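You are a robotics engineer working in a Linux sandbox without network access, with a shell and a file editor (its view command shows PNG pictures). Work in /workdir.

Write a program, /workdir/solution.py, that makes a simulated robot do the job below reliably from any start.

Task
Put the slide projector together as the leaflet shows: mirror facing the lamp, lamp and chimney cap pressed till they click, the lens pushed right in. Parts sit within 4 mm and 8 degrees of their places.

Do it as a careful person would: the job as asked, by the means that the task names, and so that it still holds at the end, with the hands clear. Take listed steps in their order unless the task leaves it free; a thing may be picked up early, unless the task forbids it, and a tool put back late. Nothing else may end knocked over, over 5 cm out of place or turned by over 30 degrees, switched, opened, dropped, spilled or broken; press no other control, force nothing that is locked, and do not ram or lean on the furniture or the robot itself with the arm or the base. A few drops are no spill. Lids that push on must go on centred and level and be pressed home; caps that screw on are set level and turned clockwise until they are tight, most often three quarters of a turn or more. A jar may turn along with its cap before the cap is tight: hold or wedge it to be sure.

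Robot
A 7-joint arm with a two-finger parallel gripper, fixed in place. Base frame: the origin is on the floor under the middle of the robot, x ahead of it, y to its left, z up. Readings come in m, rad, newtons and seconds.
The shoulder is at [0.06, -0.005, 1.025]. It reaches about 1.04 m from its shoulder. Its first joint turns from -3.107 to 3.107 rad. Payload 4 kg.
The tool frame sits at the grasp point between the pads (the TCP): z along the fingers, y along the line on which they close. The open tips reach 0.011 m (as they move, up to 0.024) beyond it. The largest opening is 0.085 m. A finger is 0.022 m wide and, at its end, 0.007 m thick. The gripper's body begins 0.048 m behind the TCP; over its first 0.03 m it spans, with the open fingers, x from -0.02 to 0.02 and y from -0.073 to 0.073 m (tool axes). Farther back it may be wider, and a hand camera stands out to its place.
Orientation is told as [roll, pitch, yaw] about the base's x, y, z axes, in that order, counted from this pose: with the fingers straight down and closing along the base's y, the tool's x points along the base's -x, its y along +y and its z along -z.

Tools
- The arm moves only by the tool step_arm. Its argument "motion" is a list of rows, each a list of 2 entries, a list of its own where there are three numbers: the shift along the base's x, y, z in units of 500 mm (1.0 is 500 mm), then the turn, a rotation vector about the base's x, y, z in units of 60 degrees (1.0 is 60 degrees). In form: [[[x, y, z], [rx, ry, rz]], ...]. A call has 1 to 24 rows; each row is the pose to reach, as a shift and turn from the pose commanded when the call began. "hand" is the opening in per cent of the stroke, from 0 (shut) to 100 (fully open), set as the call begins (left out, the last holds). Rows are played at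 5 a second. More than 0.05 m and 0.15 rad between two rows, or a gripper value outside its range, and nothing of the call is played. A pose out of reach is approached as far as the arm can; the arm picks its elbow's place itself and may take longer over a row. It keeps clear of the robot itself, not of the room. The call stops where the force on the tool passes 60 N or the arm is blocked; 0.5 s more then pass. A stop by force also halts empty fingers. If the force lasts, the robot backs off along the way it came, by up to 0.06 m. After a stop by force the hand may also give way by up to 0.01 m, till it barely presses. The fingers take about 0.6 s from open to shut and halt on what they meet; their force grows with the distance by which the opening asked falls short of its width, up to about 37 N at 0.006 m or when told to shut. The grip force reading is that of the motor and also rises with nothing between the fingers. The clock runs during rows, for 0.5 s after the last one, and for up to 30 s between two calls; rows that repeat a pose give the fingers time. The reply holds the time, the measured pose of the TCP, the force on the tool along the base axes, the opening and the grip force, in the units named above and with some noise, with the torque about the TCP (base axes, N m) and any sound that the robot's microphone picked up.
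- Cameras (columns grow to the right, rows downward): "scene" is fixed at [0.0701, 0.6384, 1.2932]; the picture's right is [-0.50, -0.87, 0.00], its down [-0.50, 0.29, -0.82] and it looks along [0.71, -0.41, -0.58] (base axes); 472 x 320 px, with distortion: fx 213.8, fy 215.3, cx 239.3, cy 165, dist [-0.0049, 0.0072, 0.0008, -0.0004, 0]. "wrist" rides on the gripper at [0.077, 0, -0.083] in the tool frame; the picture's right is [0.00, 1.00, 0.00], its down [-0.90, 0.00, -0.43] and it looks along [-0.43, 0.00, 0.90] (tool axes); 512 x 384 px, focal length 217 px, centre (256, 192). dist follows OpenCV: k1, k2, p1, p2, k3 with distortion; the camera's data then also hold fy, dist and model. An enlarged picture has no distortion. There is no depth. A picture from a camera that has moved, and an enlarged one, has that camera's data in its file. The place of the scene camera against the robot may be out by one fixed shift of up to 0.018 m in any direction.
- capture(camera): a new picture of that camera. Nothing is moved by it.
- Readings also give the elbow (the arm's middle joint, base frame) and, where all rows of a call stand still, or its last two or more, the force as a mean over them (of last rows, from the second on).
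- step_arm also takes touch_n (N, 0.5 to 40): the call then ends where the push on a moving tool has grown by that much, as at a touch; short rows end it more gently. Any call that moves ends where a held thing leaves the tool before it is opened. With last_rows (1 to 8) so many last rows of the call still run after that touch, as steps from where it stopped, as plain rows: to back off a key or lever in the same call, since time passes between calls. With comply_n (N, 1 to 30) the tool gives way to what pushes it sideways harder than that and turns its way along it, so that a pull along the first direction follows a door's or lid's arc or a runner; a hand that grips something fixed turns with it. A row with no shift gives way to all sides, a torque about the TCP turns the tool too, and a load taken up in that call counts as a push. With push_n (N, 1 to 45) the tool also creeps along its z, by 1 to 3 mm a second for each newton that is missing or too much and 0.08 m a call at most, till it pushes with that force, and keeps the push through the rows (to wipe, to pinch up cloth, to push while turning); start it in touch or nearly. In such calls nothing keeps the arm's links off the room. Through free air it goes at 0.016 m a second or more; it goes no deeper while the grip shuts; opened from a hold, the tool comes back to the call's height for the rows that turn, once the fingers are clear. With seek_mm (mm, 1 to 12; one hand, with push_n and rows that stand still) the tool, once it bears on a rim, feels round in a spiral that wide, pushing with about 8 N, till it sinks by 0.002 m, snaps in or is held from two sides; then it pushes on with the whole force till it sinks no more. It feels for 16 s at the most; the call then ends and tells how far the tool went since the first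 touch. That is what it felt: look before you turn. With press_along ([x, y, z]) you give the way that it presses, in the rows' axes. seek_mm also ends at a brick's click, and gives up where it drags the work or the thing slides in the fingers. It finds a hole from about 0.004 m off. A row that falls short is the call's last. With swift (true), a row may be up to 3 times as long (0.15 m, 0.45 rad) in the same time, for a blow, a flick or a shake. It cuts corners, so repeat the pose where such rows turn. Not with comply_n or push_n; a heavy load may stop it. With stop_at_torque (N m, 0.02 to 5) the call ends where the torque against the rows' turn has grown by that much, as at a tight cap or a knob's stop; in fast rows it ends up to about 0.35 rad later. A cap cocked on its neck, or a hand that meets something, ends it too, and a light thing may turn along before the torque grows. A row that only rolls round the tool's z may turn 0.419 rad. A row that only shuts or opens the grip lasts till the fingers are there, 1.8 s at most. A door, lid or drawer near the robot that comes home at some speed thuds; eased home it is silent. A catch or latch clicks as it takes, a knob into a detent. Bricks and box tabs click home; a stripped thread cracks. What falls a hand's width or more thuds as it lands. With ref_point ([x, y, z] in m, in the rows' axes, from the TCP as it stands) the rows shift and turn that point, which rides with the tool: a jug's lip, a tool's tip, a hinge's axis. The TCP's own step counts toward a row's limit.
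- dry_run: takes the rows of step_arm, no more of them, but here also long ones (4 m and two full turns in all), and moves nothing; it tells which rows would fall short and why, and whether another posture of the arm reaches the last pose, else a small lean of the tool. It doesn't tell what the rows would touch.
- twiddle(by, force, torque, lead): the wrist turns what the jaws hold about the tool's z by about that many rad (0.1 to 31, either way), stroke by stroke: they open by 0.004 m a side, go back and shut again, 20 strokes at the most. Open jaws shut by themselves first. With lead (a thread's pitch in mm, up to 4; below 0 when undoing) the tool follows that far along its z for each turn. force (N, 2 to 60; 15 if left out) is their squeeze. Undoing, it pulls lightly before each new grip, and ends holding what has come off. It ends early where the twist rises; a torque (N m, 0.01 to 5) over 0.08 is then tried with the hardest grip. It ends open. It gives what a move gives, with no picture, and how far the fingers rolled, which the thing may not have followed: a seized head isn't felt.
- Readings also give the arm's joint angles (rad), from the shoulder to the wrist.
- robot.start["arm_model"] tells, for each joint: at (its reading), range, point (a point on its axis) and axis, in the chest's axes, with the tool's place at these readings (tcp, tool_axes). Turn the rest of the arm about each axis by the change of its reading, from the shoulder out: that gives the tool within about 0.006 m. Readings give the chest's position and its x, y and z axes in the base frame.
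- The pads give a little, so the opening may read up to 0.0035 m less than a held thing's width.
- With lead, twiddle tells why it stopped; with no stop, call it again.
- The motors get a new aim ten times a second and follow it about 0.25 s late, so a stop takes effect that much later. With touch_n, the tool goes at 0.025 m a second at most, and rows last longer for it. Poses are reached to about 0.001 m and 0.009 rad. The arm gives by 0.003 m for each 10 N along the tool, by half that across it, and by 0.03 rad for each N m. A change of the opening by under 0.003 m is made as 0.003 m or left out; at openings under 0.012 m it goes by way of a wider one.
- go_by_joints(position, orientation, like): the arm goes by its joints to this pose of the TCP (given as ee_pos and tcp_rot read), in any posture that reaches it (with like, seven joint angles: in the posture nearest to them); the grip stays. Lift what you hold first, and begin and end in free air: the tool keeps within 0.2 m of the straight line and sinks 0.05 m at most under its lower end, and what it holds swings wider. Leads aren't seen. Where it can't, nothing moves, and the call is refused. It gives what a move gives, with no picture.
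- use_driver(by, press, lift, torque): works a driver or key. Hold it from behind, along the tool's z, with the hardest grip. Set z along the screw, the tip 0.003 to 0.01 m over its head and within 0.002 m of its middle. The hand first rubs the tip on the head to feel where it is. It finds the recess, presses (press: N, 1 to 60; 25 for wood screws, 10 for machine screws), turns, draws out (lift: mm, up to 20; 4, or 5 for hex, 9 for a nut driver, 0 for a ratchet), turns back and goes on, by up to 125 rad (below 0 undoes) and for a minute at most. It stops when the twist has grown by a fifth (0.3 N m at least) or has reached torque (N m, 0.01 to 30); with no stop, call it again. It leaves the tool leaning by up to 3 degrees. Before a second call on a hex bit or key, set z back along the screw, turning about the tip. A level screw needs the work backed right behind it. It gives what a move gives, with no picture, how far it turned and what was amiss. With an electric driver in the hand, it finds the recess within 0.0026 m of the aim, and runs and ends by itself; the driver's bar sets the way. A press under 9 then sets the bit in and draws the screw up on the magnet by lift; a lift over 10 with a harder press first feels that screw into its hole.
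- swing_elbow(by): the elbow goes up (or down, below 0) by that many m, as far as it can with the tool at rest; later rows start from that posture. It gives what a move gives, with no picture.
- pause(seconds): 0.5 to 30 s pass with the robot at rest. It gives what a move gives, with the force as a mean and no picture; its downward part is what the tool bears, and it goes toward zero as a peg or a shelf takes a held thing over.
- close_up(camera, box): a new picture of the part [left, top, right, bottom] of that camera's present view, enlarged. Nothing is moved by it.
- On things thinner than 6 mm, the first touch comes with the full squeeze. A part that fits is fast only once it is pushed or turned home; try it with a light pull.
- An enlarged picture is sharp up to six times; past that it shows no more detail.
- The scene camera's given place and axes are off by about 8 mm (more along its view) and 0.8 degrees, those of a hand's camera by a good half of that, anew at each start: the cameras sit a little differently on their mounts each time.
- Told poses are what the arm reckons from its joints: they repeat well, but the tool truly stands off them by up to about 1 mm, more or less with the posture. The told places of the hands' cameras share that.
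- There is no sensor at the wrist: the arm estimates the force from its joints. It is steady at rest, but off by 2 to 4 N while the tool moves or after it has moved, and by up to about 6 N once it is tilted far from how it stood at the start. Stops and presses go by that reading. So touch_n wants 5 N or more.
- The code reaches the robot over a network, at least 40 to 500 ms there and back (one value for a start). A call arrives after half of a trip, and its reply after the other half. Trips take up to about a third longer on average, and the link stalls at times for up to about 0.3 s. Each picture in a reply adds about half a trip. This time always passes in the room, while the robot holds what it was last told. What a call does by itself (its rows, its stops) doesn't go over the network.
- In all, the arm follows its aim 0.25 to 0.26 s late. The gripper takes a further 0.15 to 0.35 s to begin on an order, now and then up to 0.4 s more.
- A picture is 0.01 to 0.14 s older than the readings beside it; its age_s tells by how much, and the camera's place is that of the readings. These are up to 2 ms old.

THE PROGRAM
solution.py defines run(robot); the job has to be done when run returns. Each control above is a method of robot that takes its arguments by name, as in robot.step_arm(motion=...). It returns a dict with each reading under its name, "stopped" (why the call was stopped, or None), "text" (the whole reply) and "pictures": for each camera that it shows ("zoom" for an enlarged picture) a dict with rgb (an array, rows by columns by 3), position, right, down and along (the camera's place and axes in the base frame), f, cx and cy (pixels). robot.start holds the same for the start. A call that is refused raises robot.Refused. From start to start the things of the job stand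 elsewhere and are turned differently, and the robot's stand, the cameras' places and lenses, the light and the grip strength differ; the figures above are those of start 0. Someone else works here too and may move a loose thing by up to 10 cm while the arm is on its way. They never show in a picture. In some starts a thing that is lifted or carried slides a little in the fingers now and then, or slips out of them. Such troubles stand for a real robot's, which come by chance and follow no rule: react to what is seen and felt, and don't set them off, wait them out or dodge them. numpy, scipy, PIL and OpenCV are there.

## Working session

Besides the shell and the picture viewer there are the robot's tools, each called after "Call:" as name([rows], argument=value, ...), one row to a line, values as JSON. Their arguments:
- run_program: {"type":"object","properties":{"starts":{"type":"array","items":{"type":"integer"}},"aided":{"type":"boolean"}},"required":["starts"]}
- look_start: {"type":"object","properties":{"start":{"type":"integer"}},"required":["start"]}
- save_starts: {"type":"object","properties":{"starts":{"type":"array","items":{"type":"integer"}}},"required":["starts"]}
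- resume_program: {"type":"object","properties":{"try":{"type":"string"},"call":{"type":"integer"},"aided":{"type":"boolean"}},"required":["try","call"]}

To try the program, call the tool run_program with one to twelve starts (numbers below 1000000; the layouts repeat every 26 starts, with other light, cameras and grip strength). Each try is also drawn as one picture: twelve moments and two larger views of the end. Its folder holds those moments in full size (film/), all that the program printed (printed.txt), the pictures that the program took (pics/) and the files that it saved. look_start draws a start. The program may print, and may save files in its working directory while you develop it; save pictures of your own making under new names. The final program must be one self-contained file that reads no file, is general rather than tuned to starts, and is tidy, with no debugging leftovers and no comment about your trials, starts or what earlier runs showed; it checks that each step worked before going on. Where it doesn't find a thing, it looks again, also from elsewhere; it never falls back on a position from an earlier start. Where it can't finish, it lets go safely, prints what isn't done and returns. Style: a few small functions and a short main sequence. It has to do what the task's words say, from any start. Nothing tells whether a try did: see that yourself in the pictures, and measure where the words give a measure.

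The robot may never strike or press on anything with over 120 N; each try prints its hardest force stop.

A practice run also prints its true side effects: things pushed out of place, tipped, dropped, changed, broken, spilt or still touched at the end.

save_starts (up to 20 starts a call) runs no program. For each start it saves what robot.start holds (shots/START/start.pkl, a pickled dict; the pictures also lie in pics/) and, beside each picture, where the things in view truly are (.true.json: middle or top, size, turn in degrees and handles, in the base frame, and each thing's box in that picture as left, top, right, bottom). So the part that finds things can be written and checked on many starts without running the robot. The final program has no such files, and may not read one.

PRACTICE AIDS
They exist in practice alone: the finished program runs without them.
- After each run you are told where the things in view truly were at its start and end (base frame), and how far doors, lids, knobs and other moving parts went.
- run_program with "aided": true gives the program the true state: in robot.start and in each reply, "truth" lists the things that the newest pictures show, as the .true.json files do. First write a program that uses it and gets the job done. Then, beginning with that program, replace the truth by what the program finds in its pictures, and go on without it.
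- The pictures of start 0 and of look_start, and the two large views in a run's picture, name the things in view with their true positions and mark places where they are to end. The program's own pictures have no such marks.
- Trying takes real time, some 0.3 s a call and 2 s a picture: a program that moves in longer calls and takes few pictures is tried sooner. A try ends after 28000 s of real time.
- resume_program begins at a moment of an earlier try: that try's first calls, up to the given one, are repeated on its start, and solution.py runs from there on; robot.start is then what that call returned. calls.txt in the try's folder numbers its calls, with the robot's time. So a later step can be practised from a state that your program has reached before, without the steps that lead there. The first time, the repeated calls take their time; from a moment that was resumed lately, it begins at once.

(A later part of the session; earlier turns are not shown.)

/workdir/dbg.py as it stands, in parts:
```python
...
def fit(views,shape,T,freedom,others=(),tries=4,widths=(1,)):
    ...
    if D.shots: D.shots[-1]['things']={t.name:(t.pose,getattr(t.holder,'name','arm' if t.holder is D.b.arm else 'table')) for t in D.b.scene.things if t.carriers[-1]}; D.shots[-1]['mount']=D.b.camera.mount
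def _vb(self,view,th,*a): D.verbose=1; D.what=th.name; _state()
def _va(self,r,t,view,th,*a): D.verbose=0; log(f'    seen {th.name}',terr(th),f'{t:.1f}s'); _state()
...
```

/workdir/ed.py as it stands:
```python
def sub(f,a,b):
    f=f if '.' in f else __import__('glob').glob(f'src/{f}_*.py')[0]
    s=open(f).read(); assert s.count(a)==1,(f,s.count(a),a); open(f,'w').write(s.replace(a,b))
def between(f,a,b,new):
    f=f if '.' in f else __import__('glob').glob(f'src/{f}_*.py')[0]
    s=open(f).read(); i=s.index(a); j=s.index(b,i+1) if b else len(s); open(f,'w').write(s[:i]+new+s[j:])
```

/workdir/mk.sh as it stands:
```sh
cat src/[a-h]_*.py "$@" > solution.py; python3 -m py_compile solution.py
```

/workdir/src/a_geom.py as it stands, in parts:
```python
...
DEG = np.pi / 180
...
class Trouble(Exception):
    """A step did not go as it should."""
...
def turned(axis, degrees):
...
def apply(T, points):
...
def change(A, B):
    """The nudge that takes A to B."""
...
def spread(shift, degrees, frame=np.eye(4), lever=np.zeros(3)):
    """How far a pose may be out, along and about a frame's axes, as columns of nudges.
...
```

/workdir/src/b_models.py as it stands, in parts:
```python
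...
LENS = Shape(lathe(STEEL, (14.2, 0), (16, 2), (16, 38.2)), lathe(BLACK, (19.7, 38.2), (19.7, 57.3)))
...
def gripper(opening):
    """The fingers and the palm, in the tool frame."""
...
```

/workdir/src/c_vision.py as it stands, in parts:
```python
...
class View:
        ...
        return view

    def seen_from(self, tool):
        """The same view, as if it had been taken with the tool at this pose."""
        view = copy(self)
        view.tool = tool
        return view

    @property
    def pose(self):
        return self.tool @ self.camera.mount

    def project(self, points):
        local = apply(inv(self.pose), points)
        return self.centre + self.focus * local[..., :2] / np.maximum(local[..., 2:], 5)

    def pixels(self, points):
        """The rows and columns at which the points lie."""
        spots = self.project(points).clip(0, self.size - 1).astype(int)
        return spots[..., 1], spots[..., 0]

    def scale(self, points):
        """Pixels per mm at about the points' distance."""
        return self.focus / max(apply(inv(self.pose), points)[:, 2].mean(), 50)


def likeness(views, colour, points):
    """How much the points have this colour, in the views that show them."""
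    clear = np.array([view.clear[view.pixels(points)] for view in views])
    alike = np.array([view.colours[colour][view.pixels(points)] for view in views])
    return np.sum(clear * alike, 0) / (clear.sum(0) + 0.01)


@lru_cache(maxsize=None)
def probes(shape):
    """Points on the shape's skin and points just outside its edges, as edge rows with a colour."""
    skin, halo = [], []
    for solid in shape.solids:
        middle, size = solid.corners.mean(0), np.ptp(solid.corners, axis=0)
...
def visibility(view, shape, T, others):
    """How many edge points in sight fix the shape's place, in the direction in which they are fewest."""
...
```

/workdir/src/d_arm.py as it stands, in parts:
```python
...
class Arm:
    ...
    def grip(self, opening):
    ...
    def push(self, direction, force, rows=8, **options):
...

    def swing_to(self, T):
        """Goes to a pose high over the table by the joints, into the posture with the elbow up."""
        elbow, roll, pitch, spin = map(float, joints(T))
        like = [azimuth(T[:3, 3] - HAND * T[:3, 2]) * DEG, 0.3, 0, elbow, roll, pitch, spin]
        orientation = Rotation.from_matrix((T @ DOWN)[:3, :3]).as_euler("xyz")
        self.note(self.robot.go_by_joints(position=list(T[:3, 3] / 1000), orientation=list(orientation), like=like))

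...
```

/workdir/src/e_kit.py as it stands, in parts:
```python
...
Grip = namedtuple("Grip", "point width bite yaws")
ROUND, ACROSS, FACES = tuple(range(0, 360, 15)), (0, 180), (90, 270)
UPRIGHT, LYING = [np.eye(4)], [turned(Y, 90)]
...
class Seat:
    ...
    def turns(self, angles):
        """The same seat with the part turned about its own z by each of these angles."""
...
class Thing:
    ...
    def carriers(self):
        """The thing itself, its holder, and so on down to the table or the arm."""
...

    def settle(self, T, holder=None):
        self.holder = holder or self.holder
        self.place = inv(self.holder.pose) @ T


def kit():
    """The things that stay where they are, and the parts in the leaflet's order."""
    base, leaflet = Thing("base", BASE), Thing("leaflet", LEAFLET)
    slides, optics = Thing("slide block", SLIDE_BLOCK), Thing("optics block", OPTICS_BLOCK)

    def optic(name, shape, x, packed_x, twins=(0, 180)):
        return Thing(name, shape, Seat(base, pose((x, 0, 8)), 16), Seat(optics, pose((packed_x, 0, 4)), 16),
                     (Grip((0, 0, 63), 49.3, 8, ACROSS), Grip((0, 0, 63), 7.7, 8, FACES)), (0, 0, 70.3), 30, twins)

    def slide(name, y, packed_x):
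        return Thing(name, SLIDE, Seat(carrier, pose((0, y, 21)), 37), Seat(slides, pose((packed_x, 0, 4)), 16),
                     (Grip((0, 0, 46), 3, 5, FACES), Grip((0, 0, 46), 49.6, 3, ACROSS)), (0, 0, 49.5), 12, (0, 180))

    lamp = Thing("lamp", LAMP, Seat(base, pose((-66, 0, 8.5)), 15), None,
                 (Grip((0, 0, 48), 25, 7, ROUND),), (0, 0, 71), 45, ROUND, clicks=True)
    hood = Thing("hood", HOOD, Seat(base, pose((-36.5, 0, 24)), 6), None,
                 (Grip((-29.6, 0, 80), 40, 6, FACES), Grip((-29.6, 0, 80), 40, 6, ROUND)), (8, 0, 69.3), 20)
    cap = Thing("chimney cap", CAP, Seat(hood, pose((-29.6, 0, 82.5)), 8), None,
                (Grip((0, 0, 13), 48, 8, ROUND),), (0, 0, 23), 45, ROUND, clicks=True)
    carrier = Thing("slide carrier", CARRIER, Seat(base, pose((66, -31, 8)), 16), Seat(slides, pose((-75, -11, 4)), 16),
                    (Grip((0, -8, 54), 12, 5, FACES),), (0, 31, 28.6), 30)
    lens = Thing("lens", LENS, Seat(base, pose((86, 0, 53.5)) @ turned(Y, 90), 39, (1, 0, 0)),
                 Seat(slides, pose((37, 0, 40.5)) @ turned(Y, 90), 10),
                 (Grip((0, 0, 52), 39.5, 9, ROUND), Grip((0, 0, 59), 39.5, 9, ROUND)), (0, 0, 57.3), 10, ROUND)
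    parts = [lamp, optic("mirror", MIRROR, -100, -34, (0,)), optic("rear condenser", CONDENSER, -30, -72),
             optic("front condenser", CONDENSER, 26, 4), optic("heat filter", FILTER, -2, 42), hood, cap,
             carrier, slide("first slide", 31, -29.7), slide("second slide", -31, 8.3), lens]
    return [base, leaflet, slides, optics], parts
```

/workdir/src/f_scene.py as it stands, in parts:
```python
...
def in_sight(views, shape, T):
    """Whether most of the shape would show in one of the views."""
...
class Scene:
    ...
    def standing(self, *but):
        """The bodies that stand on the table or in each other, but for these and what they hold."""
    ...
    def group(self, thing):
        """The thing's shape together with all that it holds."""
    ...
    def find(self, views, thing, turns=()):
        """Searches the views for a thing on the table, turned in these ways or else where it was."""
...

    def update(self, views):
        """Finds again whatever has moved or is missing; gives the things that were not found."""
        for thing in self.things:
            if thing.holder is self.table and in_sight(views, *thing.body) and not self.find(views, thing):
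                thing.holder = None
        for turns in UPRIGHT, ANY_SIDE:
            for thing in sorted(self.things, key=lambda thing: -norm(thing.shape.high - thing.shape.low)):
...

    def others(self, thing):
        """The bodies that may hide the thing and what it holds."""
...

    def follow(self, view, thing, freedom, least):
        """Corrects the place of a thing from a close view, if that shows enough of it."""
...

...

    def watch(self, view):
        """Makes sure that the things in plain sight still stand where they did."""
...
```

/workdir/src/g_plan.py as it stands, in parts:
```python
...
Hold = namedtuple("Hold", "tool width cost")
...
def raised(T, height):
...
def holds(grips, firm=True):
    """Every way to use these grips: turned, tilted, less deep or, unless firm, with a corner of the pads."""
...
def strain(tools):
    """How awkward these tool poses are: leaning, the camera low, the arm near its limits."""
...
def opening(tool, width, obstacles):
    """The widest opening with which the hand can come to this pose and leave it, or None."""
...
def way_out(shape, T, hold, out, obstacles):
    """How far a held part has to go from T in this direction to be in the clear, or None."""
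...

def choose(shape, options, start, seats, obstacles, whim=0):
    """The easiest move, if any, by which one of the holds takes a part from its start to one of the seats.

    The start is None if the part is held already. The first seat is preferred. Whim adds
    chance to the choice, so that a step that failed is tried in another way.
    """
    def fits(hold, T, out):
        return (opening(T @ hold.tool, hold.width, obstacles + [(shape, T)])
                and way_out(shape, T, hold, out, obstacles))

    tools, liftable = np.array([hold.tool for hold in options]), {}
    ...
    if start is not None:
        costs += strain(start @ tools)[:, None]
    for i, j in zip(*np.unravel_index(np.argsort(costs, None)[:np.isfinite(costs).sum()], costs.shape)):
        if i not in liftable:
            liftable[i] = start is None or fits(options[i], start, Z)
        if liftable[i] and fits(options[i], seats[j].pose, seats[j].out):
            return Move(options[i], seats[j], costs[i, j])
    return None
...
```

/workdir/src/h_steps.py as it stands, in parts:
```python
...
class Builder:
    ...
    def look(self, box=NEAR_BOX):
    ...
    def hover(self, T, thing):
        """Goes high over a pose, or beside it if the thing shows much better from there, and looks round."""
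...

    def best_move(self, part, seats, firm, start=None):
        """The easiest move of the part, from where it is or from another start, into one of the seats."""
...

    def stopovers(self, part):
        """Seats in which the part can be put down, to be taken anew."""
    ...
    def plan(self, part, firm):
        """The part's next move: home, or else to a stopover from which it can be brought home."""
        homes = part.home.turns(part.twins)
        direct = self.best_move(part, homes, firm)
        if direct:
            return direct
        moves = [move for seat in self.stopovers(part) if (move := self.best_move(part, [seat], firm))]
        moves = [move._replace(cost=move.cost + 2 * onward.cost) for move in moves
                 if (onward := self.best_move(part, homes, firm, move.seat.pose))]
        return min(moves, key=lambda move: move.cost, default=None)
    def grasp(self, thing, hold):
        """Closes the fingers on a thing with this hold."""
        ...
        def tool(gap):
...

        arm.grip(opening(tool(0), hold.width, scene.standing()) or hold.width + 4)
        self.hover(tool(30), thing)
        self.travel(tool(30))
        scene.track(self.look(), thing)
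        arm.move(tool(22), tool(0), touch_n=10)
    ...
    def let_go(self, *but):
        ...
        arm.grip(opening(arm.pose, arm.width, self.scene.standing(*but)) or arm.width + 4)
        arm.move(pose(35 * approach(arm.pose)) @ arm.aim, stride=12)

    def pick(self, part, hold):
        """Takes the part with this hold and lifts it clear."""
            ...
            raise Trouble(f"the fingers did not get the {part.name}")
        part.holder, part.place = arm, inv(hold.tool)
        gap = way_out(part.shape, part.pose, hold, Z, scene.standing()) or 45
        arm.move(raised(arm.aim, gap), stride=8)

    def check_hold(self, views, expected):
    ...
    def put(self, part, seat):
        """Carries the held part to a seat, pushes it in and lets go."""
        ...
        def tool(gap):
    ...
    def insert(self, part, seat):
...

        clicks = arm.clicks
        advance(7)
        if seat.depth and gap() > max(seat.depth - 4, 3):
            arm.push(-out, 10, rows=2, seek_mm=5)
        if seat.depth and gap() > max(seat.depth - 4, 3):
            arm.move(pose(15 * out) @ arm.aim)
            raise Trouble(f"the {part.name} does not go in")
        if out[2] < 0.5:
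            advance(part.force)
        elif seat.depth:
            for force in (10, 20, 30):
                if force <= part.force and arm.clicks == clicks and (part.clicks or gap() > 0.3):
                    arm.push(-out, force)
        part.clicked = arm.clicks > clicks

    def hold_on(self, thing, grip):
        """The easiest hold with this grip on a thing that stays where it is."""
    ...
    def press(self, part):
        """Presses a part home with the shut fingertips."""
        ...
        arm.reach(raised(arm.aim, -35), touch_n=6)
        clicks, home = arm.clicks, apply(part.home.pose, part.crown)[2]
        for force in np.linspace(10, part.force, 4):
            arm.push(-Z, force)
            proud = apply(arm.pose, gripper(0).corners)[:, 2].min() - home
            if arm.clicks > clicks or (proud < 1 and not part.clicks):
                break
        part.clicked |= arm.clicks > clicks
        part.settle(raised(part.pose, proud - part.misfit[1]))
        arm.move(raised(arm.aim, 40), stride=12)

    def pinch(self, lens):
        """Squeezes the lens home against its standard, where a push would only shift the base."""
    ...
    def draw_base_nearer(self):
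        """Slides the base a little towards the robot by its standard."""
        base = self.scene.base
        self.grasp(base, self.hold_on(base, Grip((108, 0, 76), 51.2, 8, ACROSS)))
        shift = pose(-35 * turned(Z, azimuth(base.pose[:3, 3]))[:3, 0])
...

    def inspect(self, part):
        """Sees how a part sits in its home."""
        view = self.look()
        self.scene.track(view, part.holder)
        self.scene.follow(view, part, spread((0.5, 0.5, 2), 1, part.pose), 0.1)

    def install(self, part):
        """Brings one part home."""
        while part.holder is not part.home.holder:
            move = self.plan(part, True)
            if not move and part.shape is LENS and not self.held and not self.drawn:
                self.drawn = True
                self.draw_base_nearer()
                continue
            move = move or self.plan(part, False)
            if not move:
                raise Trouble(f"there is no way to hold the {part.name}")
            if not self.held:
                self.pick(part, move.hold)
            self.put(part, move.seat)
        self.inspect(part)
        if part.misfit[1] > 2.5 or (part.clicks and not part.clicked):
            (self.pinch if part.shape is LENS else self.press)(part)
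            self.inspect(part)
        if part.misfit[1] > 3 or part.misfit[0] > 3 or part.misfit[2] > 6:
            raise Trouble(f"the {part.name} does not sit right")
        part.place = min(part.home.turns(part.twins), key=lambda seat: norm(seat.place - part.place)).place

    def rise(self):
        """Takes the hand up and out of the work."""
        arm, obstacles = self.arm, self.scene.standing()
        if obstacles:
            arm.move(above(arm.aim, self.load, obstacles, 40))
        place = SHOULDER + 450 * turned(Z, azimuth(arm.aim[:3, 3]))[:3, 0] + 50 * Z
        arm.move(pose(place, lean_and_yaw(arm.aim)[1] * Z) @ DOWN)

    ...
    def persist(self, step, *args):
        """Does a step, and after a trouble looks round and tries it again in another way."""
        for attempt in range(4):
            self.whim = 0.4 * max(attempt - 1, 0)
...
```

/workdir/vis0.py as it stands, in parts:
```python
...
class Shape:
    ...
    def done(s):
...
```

```bash
cd /workdir; cat > e1.py <<'E'
from ed import *
sub('e','(Grip((0, -8, 54), 12, 5, FACES),)','(Grip((0, 0, 50), 24, 8, ACROSS), Grip((0, -8, 54), 12, 5, FACES))')
between('e','''    @property
    def misfit''','''    def settle''','''    @property
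    def nearest_home(self):
        return min(self.home.turns(self.twins), key=lambda seat: norm(seat.pose - self.pose))

    @property
    def misfit(self):
        """How far the part is from its home: across its seat and out of it (mm), and in degrees."""
        offset = inv(self.nearest_home.pose) @ self.pose
        shift = apply(offset, self.shape.middle) - self.shape.middle
        angle = np.arccos(min(offset[2, 2], 1)) if self.twins == ROUND else norm(change(np.eye(4), offset)[3:])
        return norm(shift[:2]), shift[2], angle / DEG

    @property
    def entered(self):
        """Whether the part stands straight in its home, however deep."""
        if self.holder is not self.home.holder:
            return False
        across, _, angle = self.misfit
        return self.clicked or (across < 3 and angle < 6)

    @property
    def seated(self):
        return self.entered and (self.clicked if self.clicks else self.misfit[1] < 2.5)

    @property
    def out(self):
        """The direction in which the part comes out of where it is."""
        return self.home.out if self.holder is self.home.holder else Z

''')
sub('e','pose((0, y, 21)), 37','pose((0, y, 22)), 36')
between('f','    def update(','        for turns in UPRIGHT','''    def update(self, views):
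        """Finds again whatever has moved or is missing; gives the things that were not found."""
        for thing in self.things:
            if thing.holder is self.table and not self.find(views, thing) and in_sight(views, *thing.body):
                thing.holder = None
''')
between('f','    def follow(','    def watch','''    def follow(self, view, thing, guesses, freedom, least):
        """Corrects the place of a thing from a close view, if that shows enough of it."""
        if self.visibility(view, thing) > 5:
            fits = [fit([view], self.group(thing), T, freedom, self.others(thing), widths=(1, 3)) for T in guesses]
            seen = max(fits, key=lambda one: one.agreement + 0.05 * (one is fits[0]))
            if seen.agreement < least:
                raise Trouble(f"the {thing.name} is not where it was")
            thing.settle(seen.pose)
            if thing.holder is self.table and seen is not fits[0]:
                raise Trouble(f"the {thing.name} lies the other way round")

    def track(self, view, thing):
        """Corrects the place of a thing, and of what it stands in."""
        root = thing.carriers[-2]
        guesses, middle = [root.pose], pose(apply(root.pose, root.shape.middle))
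        if root.home and root.pose[2, 2] < 0.5:
            guesses.append(middle @ turned(Z, 180) @ inv(middle) @ root.pose)
        self.follow(view, root, guesses, spread((2.5, 2.5, 0.02), (0.02, 0.02, 1.5)), 0.2)
        if thing is not root:
            self.follow(view, thing, [thing.pose], spread((0.4, 0.4, 0.1), 0.5), 0.1)

''')
sub('g','def choose(shape, options, start, seats, obstacles, whim=0):','def choose(shape, options, start, seats, obstacles, whim):')
sub('g','''    The start is None if the part is held already. The first seat is preferred. Whim adds
    chance to the choice, so that a step that failed is tried in another way.
    """
    def fits(hold, T, out):
        return (opening(T @ hold.tool, hold.width, obstacles + [(shape, T)])
                and way_out(shape, T, hold, out, obstacles))
''','''    The start is None if the part is held already. The first seat is preferred. Whim adds
    chance to the choice, so that a step that failed is tried in another way.
    """
    def fits(hold, at):
        return (opening(at.pose @ hold.tool, hold.width, obstacles + [(shape, at.pose)])
                and way_out(shape, at.pose, hold, at.out, obstacles))
''')
sub('g','strain(start @ tools)','strain(start.pose @ tools)')
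sub('g','fits(options[i], start, Z)','fits(options[i], start)')
sub('g','fits(options[i], seats[j].pose, seats[j].out)','fits(options[i], seats[j])')
between('h','    def best_move','    def stopovers','''    def best_move(self, part, start, seats, firm):
        """The easiest move of the part into one of the seats, from where it is or from another seat."""
        options = holds(part.grips, firm)
        if start is self.held:
            start, options = None, [Hold(inv(part.place), self.arm.width, 0)]
        return choose(part.shape, options, start, seats, self.scene.standing(part), self.whim)

''')
sub('h','self.best_move(part, homes, firm)\n','self.best_move(part, part, homes, firm)\n')
sub('h','self.best_move(part, [seat], firm)','self.best_move(part, part, [seat], firm)')
sub('h','self.best_move(part, homes, firm, move.seat.pose)','self.best_move(part, move.seat, homes, firm)')
sub('h','''        arm.grip(opening(tool(0), hold.width, scene.standing()) or hold.width + 4)
        self.hover(tool(30), thing)
''','''        self.hover(tool(30), thing)
        arm.grip(opening(tool(0), hold.width, scene.standing()) or hold.width + 4)
''')
sub('h','pose(35 * approach','pose(40 * approach')
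sub('h','''        part.holder, part.place = arm, inv(hold.tool)
        gap = way_out(part.shape, part.pose, hold, Z, scene.standing()) or 45
        arm.move(raised(arm.aim, gap), stride=8)
''','''        out, part.holder, part.place = part.out, arm, inv(hold.tool)
        gap = way_out(part.shape, part.pose, hold, out, scene.standing()) or 45
        arm.move(pose(gap * out) @ arm.aim, stride=8)
''')
between('h','        clicks = arm.clicks\n        advance(7)','    def hold_on','''        clicks = arm.clicks
        advance(7)
        if seat.depth and gap() > max(seat.depth - 4, 3):
            arm.push(-out, 10, rows=2, seek_mm=5)
        if seat.depth and gap() > max(seat.depth - 4, 3):
            arm.move(pose(20 * out) @ arm.aim)
            raise Trouble(f"the {part.name} does not go in")
        if out[2] < 0.5:
            advance(part.force)
        elif seat.depth:
            arm.press(-out, min(part.force, 30), lambda: arm.clicks > clicks if part.clicks else gap() < 0.3)
        part.clicked = arm.clicks > clicks

''')
between('h','        clicks, home = arm.clicks','    def pinch','''        clicks, home = arm.clicks, apply(part.home.pose, part.crown)[2]

        def proud():
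            return apply(arm.pose, gripper(0).corners)[:, 2].min() - home

        arm.press(-Z, part.force, lambda: arm.clicks > clicks if part.clicks else proud() < 1)
        part.clicked |= arm.clicks > clicks
        part.settle(raised(part.pose, proud() - part.misfit[1]))
        arm.move(raised(arm.aim, 40), stride=12)

''')
sub('d','''    def swing_to''','''    def press(self, direction, most, done):
        """Pushes harder and harder till done() or up to this force, and eases off again."""
        force = 0
        while force < most and not done():
            force = min(force + 10, most)
            self.push(direction, force)
        if force > 10:
            self.push(direction, 6, rows=5)

    def swing_to''')
between('h','    def inspect','    def rise','''    def inspect(self, part):
        """Sees how a part sits in its home."""
        view, home = self.look(), part.nearest_home.pose
        self.scene.track(view, part.holder)
        guesses = [pose(part.misfit[1] * part.out) @ home, part.pose]
        self.scene.follow(view, part, guesses, spread((0.7, 0.7, 1.5), 1.5, home), 0.1)

    def advance(self, part):
        """Takes a part a step nearer to its home."""
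        move = self.plan(part, True)
        if not move and part.shape is LENS and not self.held and not self.drawn:
            return self.draw_base_nearer()
        move = move or self.plan(part, False)
        if not move:
            raise Trouble(f"there is no way to hold the {part.name}")
        if not self.held:
            self.pick(part, move.hold)
        self.put(part, move.seat)
        if move.seat.holder is part.home.holder:
            self.inspect(part)
            if not part.entered:
                raise Trouble(f"the {part.name} sits askew")

    def install(self, part):
        """Brings one part home."""
        while not part.entered:
            self.advance(part)
        if not part.seated:
            (self.pinch if part.shape is LENS else self.press)(part)
            self.inspect(part)
        if not part.seated:
            raise Trouble(f"the {part.name} is not right home")
        part.place = part.nearest_home.place

''')
sub('h','''        base = self.scene.base
        self.grasp(base, self.hold_on(base, Grip((108''','''        base, self.drawn = self.scene.base, True
        self.grasp(base, self.hold_on(base, Grip((108''')
sub('h','for attempt in range(4):','for attempt in range(6):')
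sub('dbg.py',"def _vb(self,view,th,*a)","def _vb(self,view,th,*a)")
E
python3 e1.py; sh mk.sh dbg.py; cat pt.py
```

```text
# offline planning test over the 26 layouts
from lib import *
def layout(s):
    T={}
    for k in (s,s+26):
        for c in ['scene','wrist']:
            f=f'shots/{k}/pics/000_{c}.true.json'
            if os.path.exists(f):
                for t in json.load(open(f))['things']: T[t['name']]=t
    sc=Scene(); P={t.name:t for t in sc.things}
    def on(n): t=T[n]; return pose((t['centre'][0]*1e3,t['centre'][1]*1e3,TABLE))@turned(Z,t['yaw'])
    P['base'].settle(on('projector base'),sc.table); P['hood'].settle(on('lamp hood'),sc.table); P['chimney cap'].settle(on('chimney cap'),sc.table)
    P['lamp'].settle(on('projector lamp')@turned(Z,LF)@resting(LAMP,LYING[0]),sc.table)
    P['optics block'].settle(on('lamp mirror')@pose(34*X),sc.table); P['slide block'].settle(on('projection lens')@pose(-66*X),sc.table)
    far=max(T['projector base']['centre'][0]*1e3+220,T['chimney cap']['centre'][0]*1e3+80)
    P['leaflet'].settle(on('projector leaflet')@turned(Z,90)@pose(-97*X) if 'projector leaflet' in T else pose((far,T['projector base']['centre'][1]*1e3,TABLE)),sc.table)
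    sc.top=np.uint8((GRID[...,0]>430)&(GRID[...,0]<1100)&(abs(GRID[...,1])<600))
    return sc
class FakeArm:
    def __init__(s): s.pose=s.aim=pose((500,0,1000))@turned(Z,180)@DOWN; s.width=85
LF=90
if __name__=='__main__':
  for s in [int(a) for a in sys.argv[1:]] or range(26):
    b=Builder.__new__(Builder); b.scene=sc=layout(s); b.arm=arm=FakeArm(); b.whim=0; o=f'{s:2d}'; t0=time.time()
    def go(T): route(arm.aim,T,b.load,sc.standing()); arm.pose=arm.aim=T
    for part in sc.parts:
      tag=''
      for rep in range(3):
        if part.holder is part.home.holder: break
        p=b.plan(part,True)
        if not p and part.shape is LENS:
            try: b.hold_on(sc.base,Grip((108,0,76),51.2,8,ACROSS)); tag+='D'
            except Trouble: tag+='D!'
            sc.base.settle(pose(-35*X)@sc.base.pose); p=b.plan(part,True)
        p=p or b.plan(part,False)
        if p:
            h,seat,_=p; A=part.pose@h.tool; G=seat.pose; out=seat.out
            tag+='%d/%d'%(np.degrees(np.arccos(min(1,-A[2,2])))+.5,np.degrees(np.arccos(min(1,-(G@h.tool)[2,2])))+.5)+('' if h.cost==0 else f'c{h.cost*100:.0f}')+('>' if seat.holder is not part.home.holder else 't' if part.twins!=ROUND and not np.allclose(seat.place,part.home.place) else '')
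            try:
                arm.width=opening(A,h.width,sc.standing()); A30=pose(30*approach(A))@A; go(above(A30,b.load,sc.standing())); go(A30)
                arm.width=h.width; arm.pose=A; part.holder,part.place=arm,inv(h.tool)
                arm.pose=arm.aim=raised(A,way_out(part.shape,part.pose,h,Z,sc.standing()))
                H=pose(out*way_out(part.shape,G,h,out,sc.standing()))@G@h.tool
                go(above(H,b.load,sc.standing())); go(H); arm.pose=arm.aim=raised(G@h.tool,35)
            except Trouble as e: tag+='!'+str(e)[9:16]
        else: tag='NONE'; seat=part.home
        part.holder,part.place=seat.holder,seat.place
      o+=f' {tag:8s}'
    try: b.hold_on(sc.base,Grip(((85.4+153)/2,0,70),153-85.4,6,FACES)); o+=' P'
    except Trouble: o+=' noP'
    print(o,round(time.time()-t0),flush=True)
```

```bash
cd /workdir; (python3 pt.py $(seq 0 12) > pa.txt 2>&1 &) ; python3 pt.py $(seq 13 25) > pb.txt 2>&1; sleep 15; cat pa.txt pb.txt
```

```text
 0 45/45c20 0/0      15/15c15 0/0      0/0      30/30    15/15    0/0      0/0      0/0      15/15c15 P 6
 1 45/45c20 0/0      0/0      0/0      0/0      45/45c35>0/0 15/15    0/0      15/15c15 15/15    21/21c35 noP 8
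 2 15/15>30/60 0/0      0/0      0/0      0/0      30/30    30/30c20 0/0      15/15    15/15    15/21c35 P 9
 3 15/75    0/0      0/0      0/0      0/0      15/15    0/0      0/0      0/0      0/0      0/0      P 4
 4 0/0>30/60 0/0      0/0      0/0      0/0      0/0      0/0      0/0      0/0      0/0      0/0      P 8
 5 15/75c20 0/0      0/0      0/0      0/0      15/15    0/0      0/0      0/0      0/0      15/15c15 P 5
 6 30/60    0/0      0/0      0/0      0/0      45/45c35 0/0      0/0      0/0      0/0      0/0      P 6
 7 15/15c20>30/60 0/0      0/0      0/0      0/0      0/0      0/0      0/0      0/0      0/0      0/0      P 7
 8 45/45c20 15/15    0/0      0/0      0/0      45/45c35 15/15    0/0      0/0      0/0      15/15c15 P 5
 9 45/45c20 15/15    15/15    0/0      0/0      45/45c35 15/15    0/0      0/0      0/0      0/0      P 4
10 15/15c20>30/60 15/15    15/15    0/0      0/0      30/30c15 0/0      0/0      0/0      0/0      15/15c15 P 10
11 15/75c20 15/15    0/0      0/0      0/0      30/30c15 15/15    0/0      0/0      0/0      0/0      P 6
12 30/60    0/0      0/0      0/0      0/0      15/15c15 0/0      0/0      0/0      0/0      0/0      P 5
13 15/75    0/0      0/0      0/0      0/0      30/30c15 15/15    0/0      0/0      0/0      0/0      P 6
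14 0/0>30/60 0/0      0/0      0/0      0/0      30/30c15 15/15    0/0      0/0      0/0      0/0      P 8
15 30/60    0/0      0/0      0/0      0/0      0/0      15/15    0/0      0/0      0/0      0/0      P 6
16 30/60    0/0      0/0      0/0      0/0      30/30c15 15/15    15/15c15 15/15    15/15    15/15    P 6
17 15/75    0/0      0/0      0/0      0/0      30/30c15 0/0      0/0      0/0      0/0      15/15c15 P 5
18 0/0>30/60 15/15    15/15c15 15/15    15/15    45/45c35>!no room0/0 15/15    0/0      0/0c15   0/0t     0/0      P 12
19 30/60    0/0      0/0      0/0      0/0      NONE     15/15    0/0      0/0      0/0      0/0      P 29
20 15/15>45/45c20 0/0      0/0      0/0      0/0      15/15c15 0/0      0/0      0/0c15   0/0t     0/0      P 10
21 15/15>30/60 0/0      0/0      0/0      0/0      15/15    15/15    0/0      0/0      0/0      0/0      P 8
22 0/0>30/60 15/15c15 15/15c15 0/0      0/0      30/30c15>0/0 15/15    15/15c75 15/15c15 30/30t   D15/15c15 noP 20
23 15/75    30/30    15/15    15/15    15/15    30/30c15 30/30c20 15/15c60 15/15t   15/15t   15/15    P 6
24 15/75    0/0      0/0      0/0      0/0      30/30c15 15/15    0/0      0/0      0/0      0/0      P 5
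25 45/45c20 0/0      0/0      0/0      0/0      15/15c15 15/15    0/0      0/0      0/0      0/0      P 4
```

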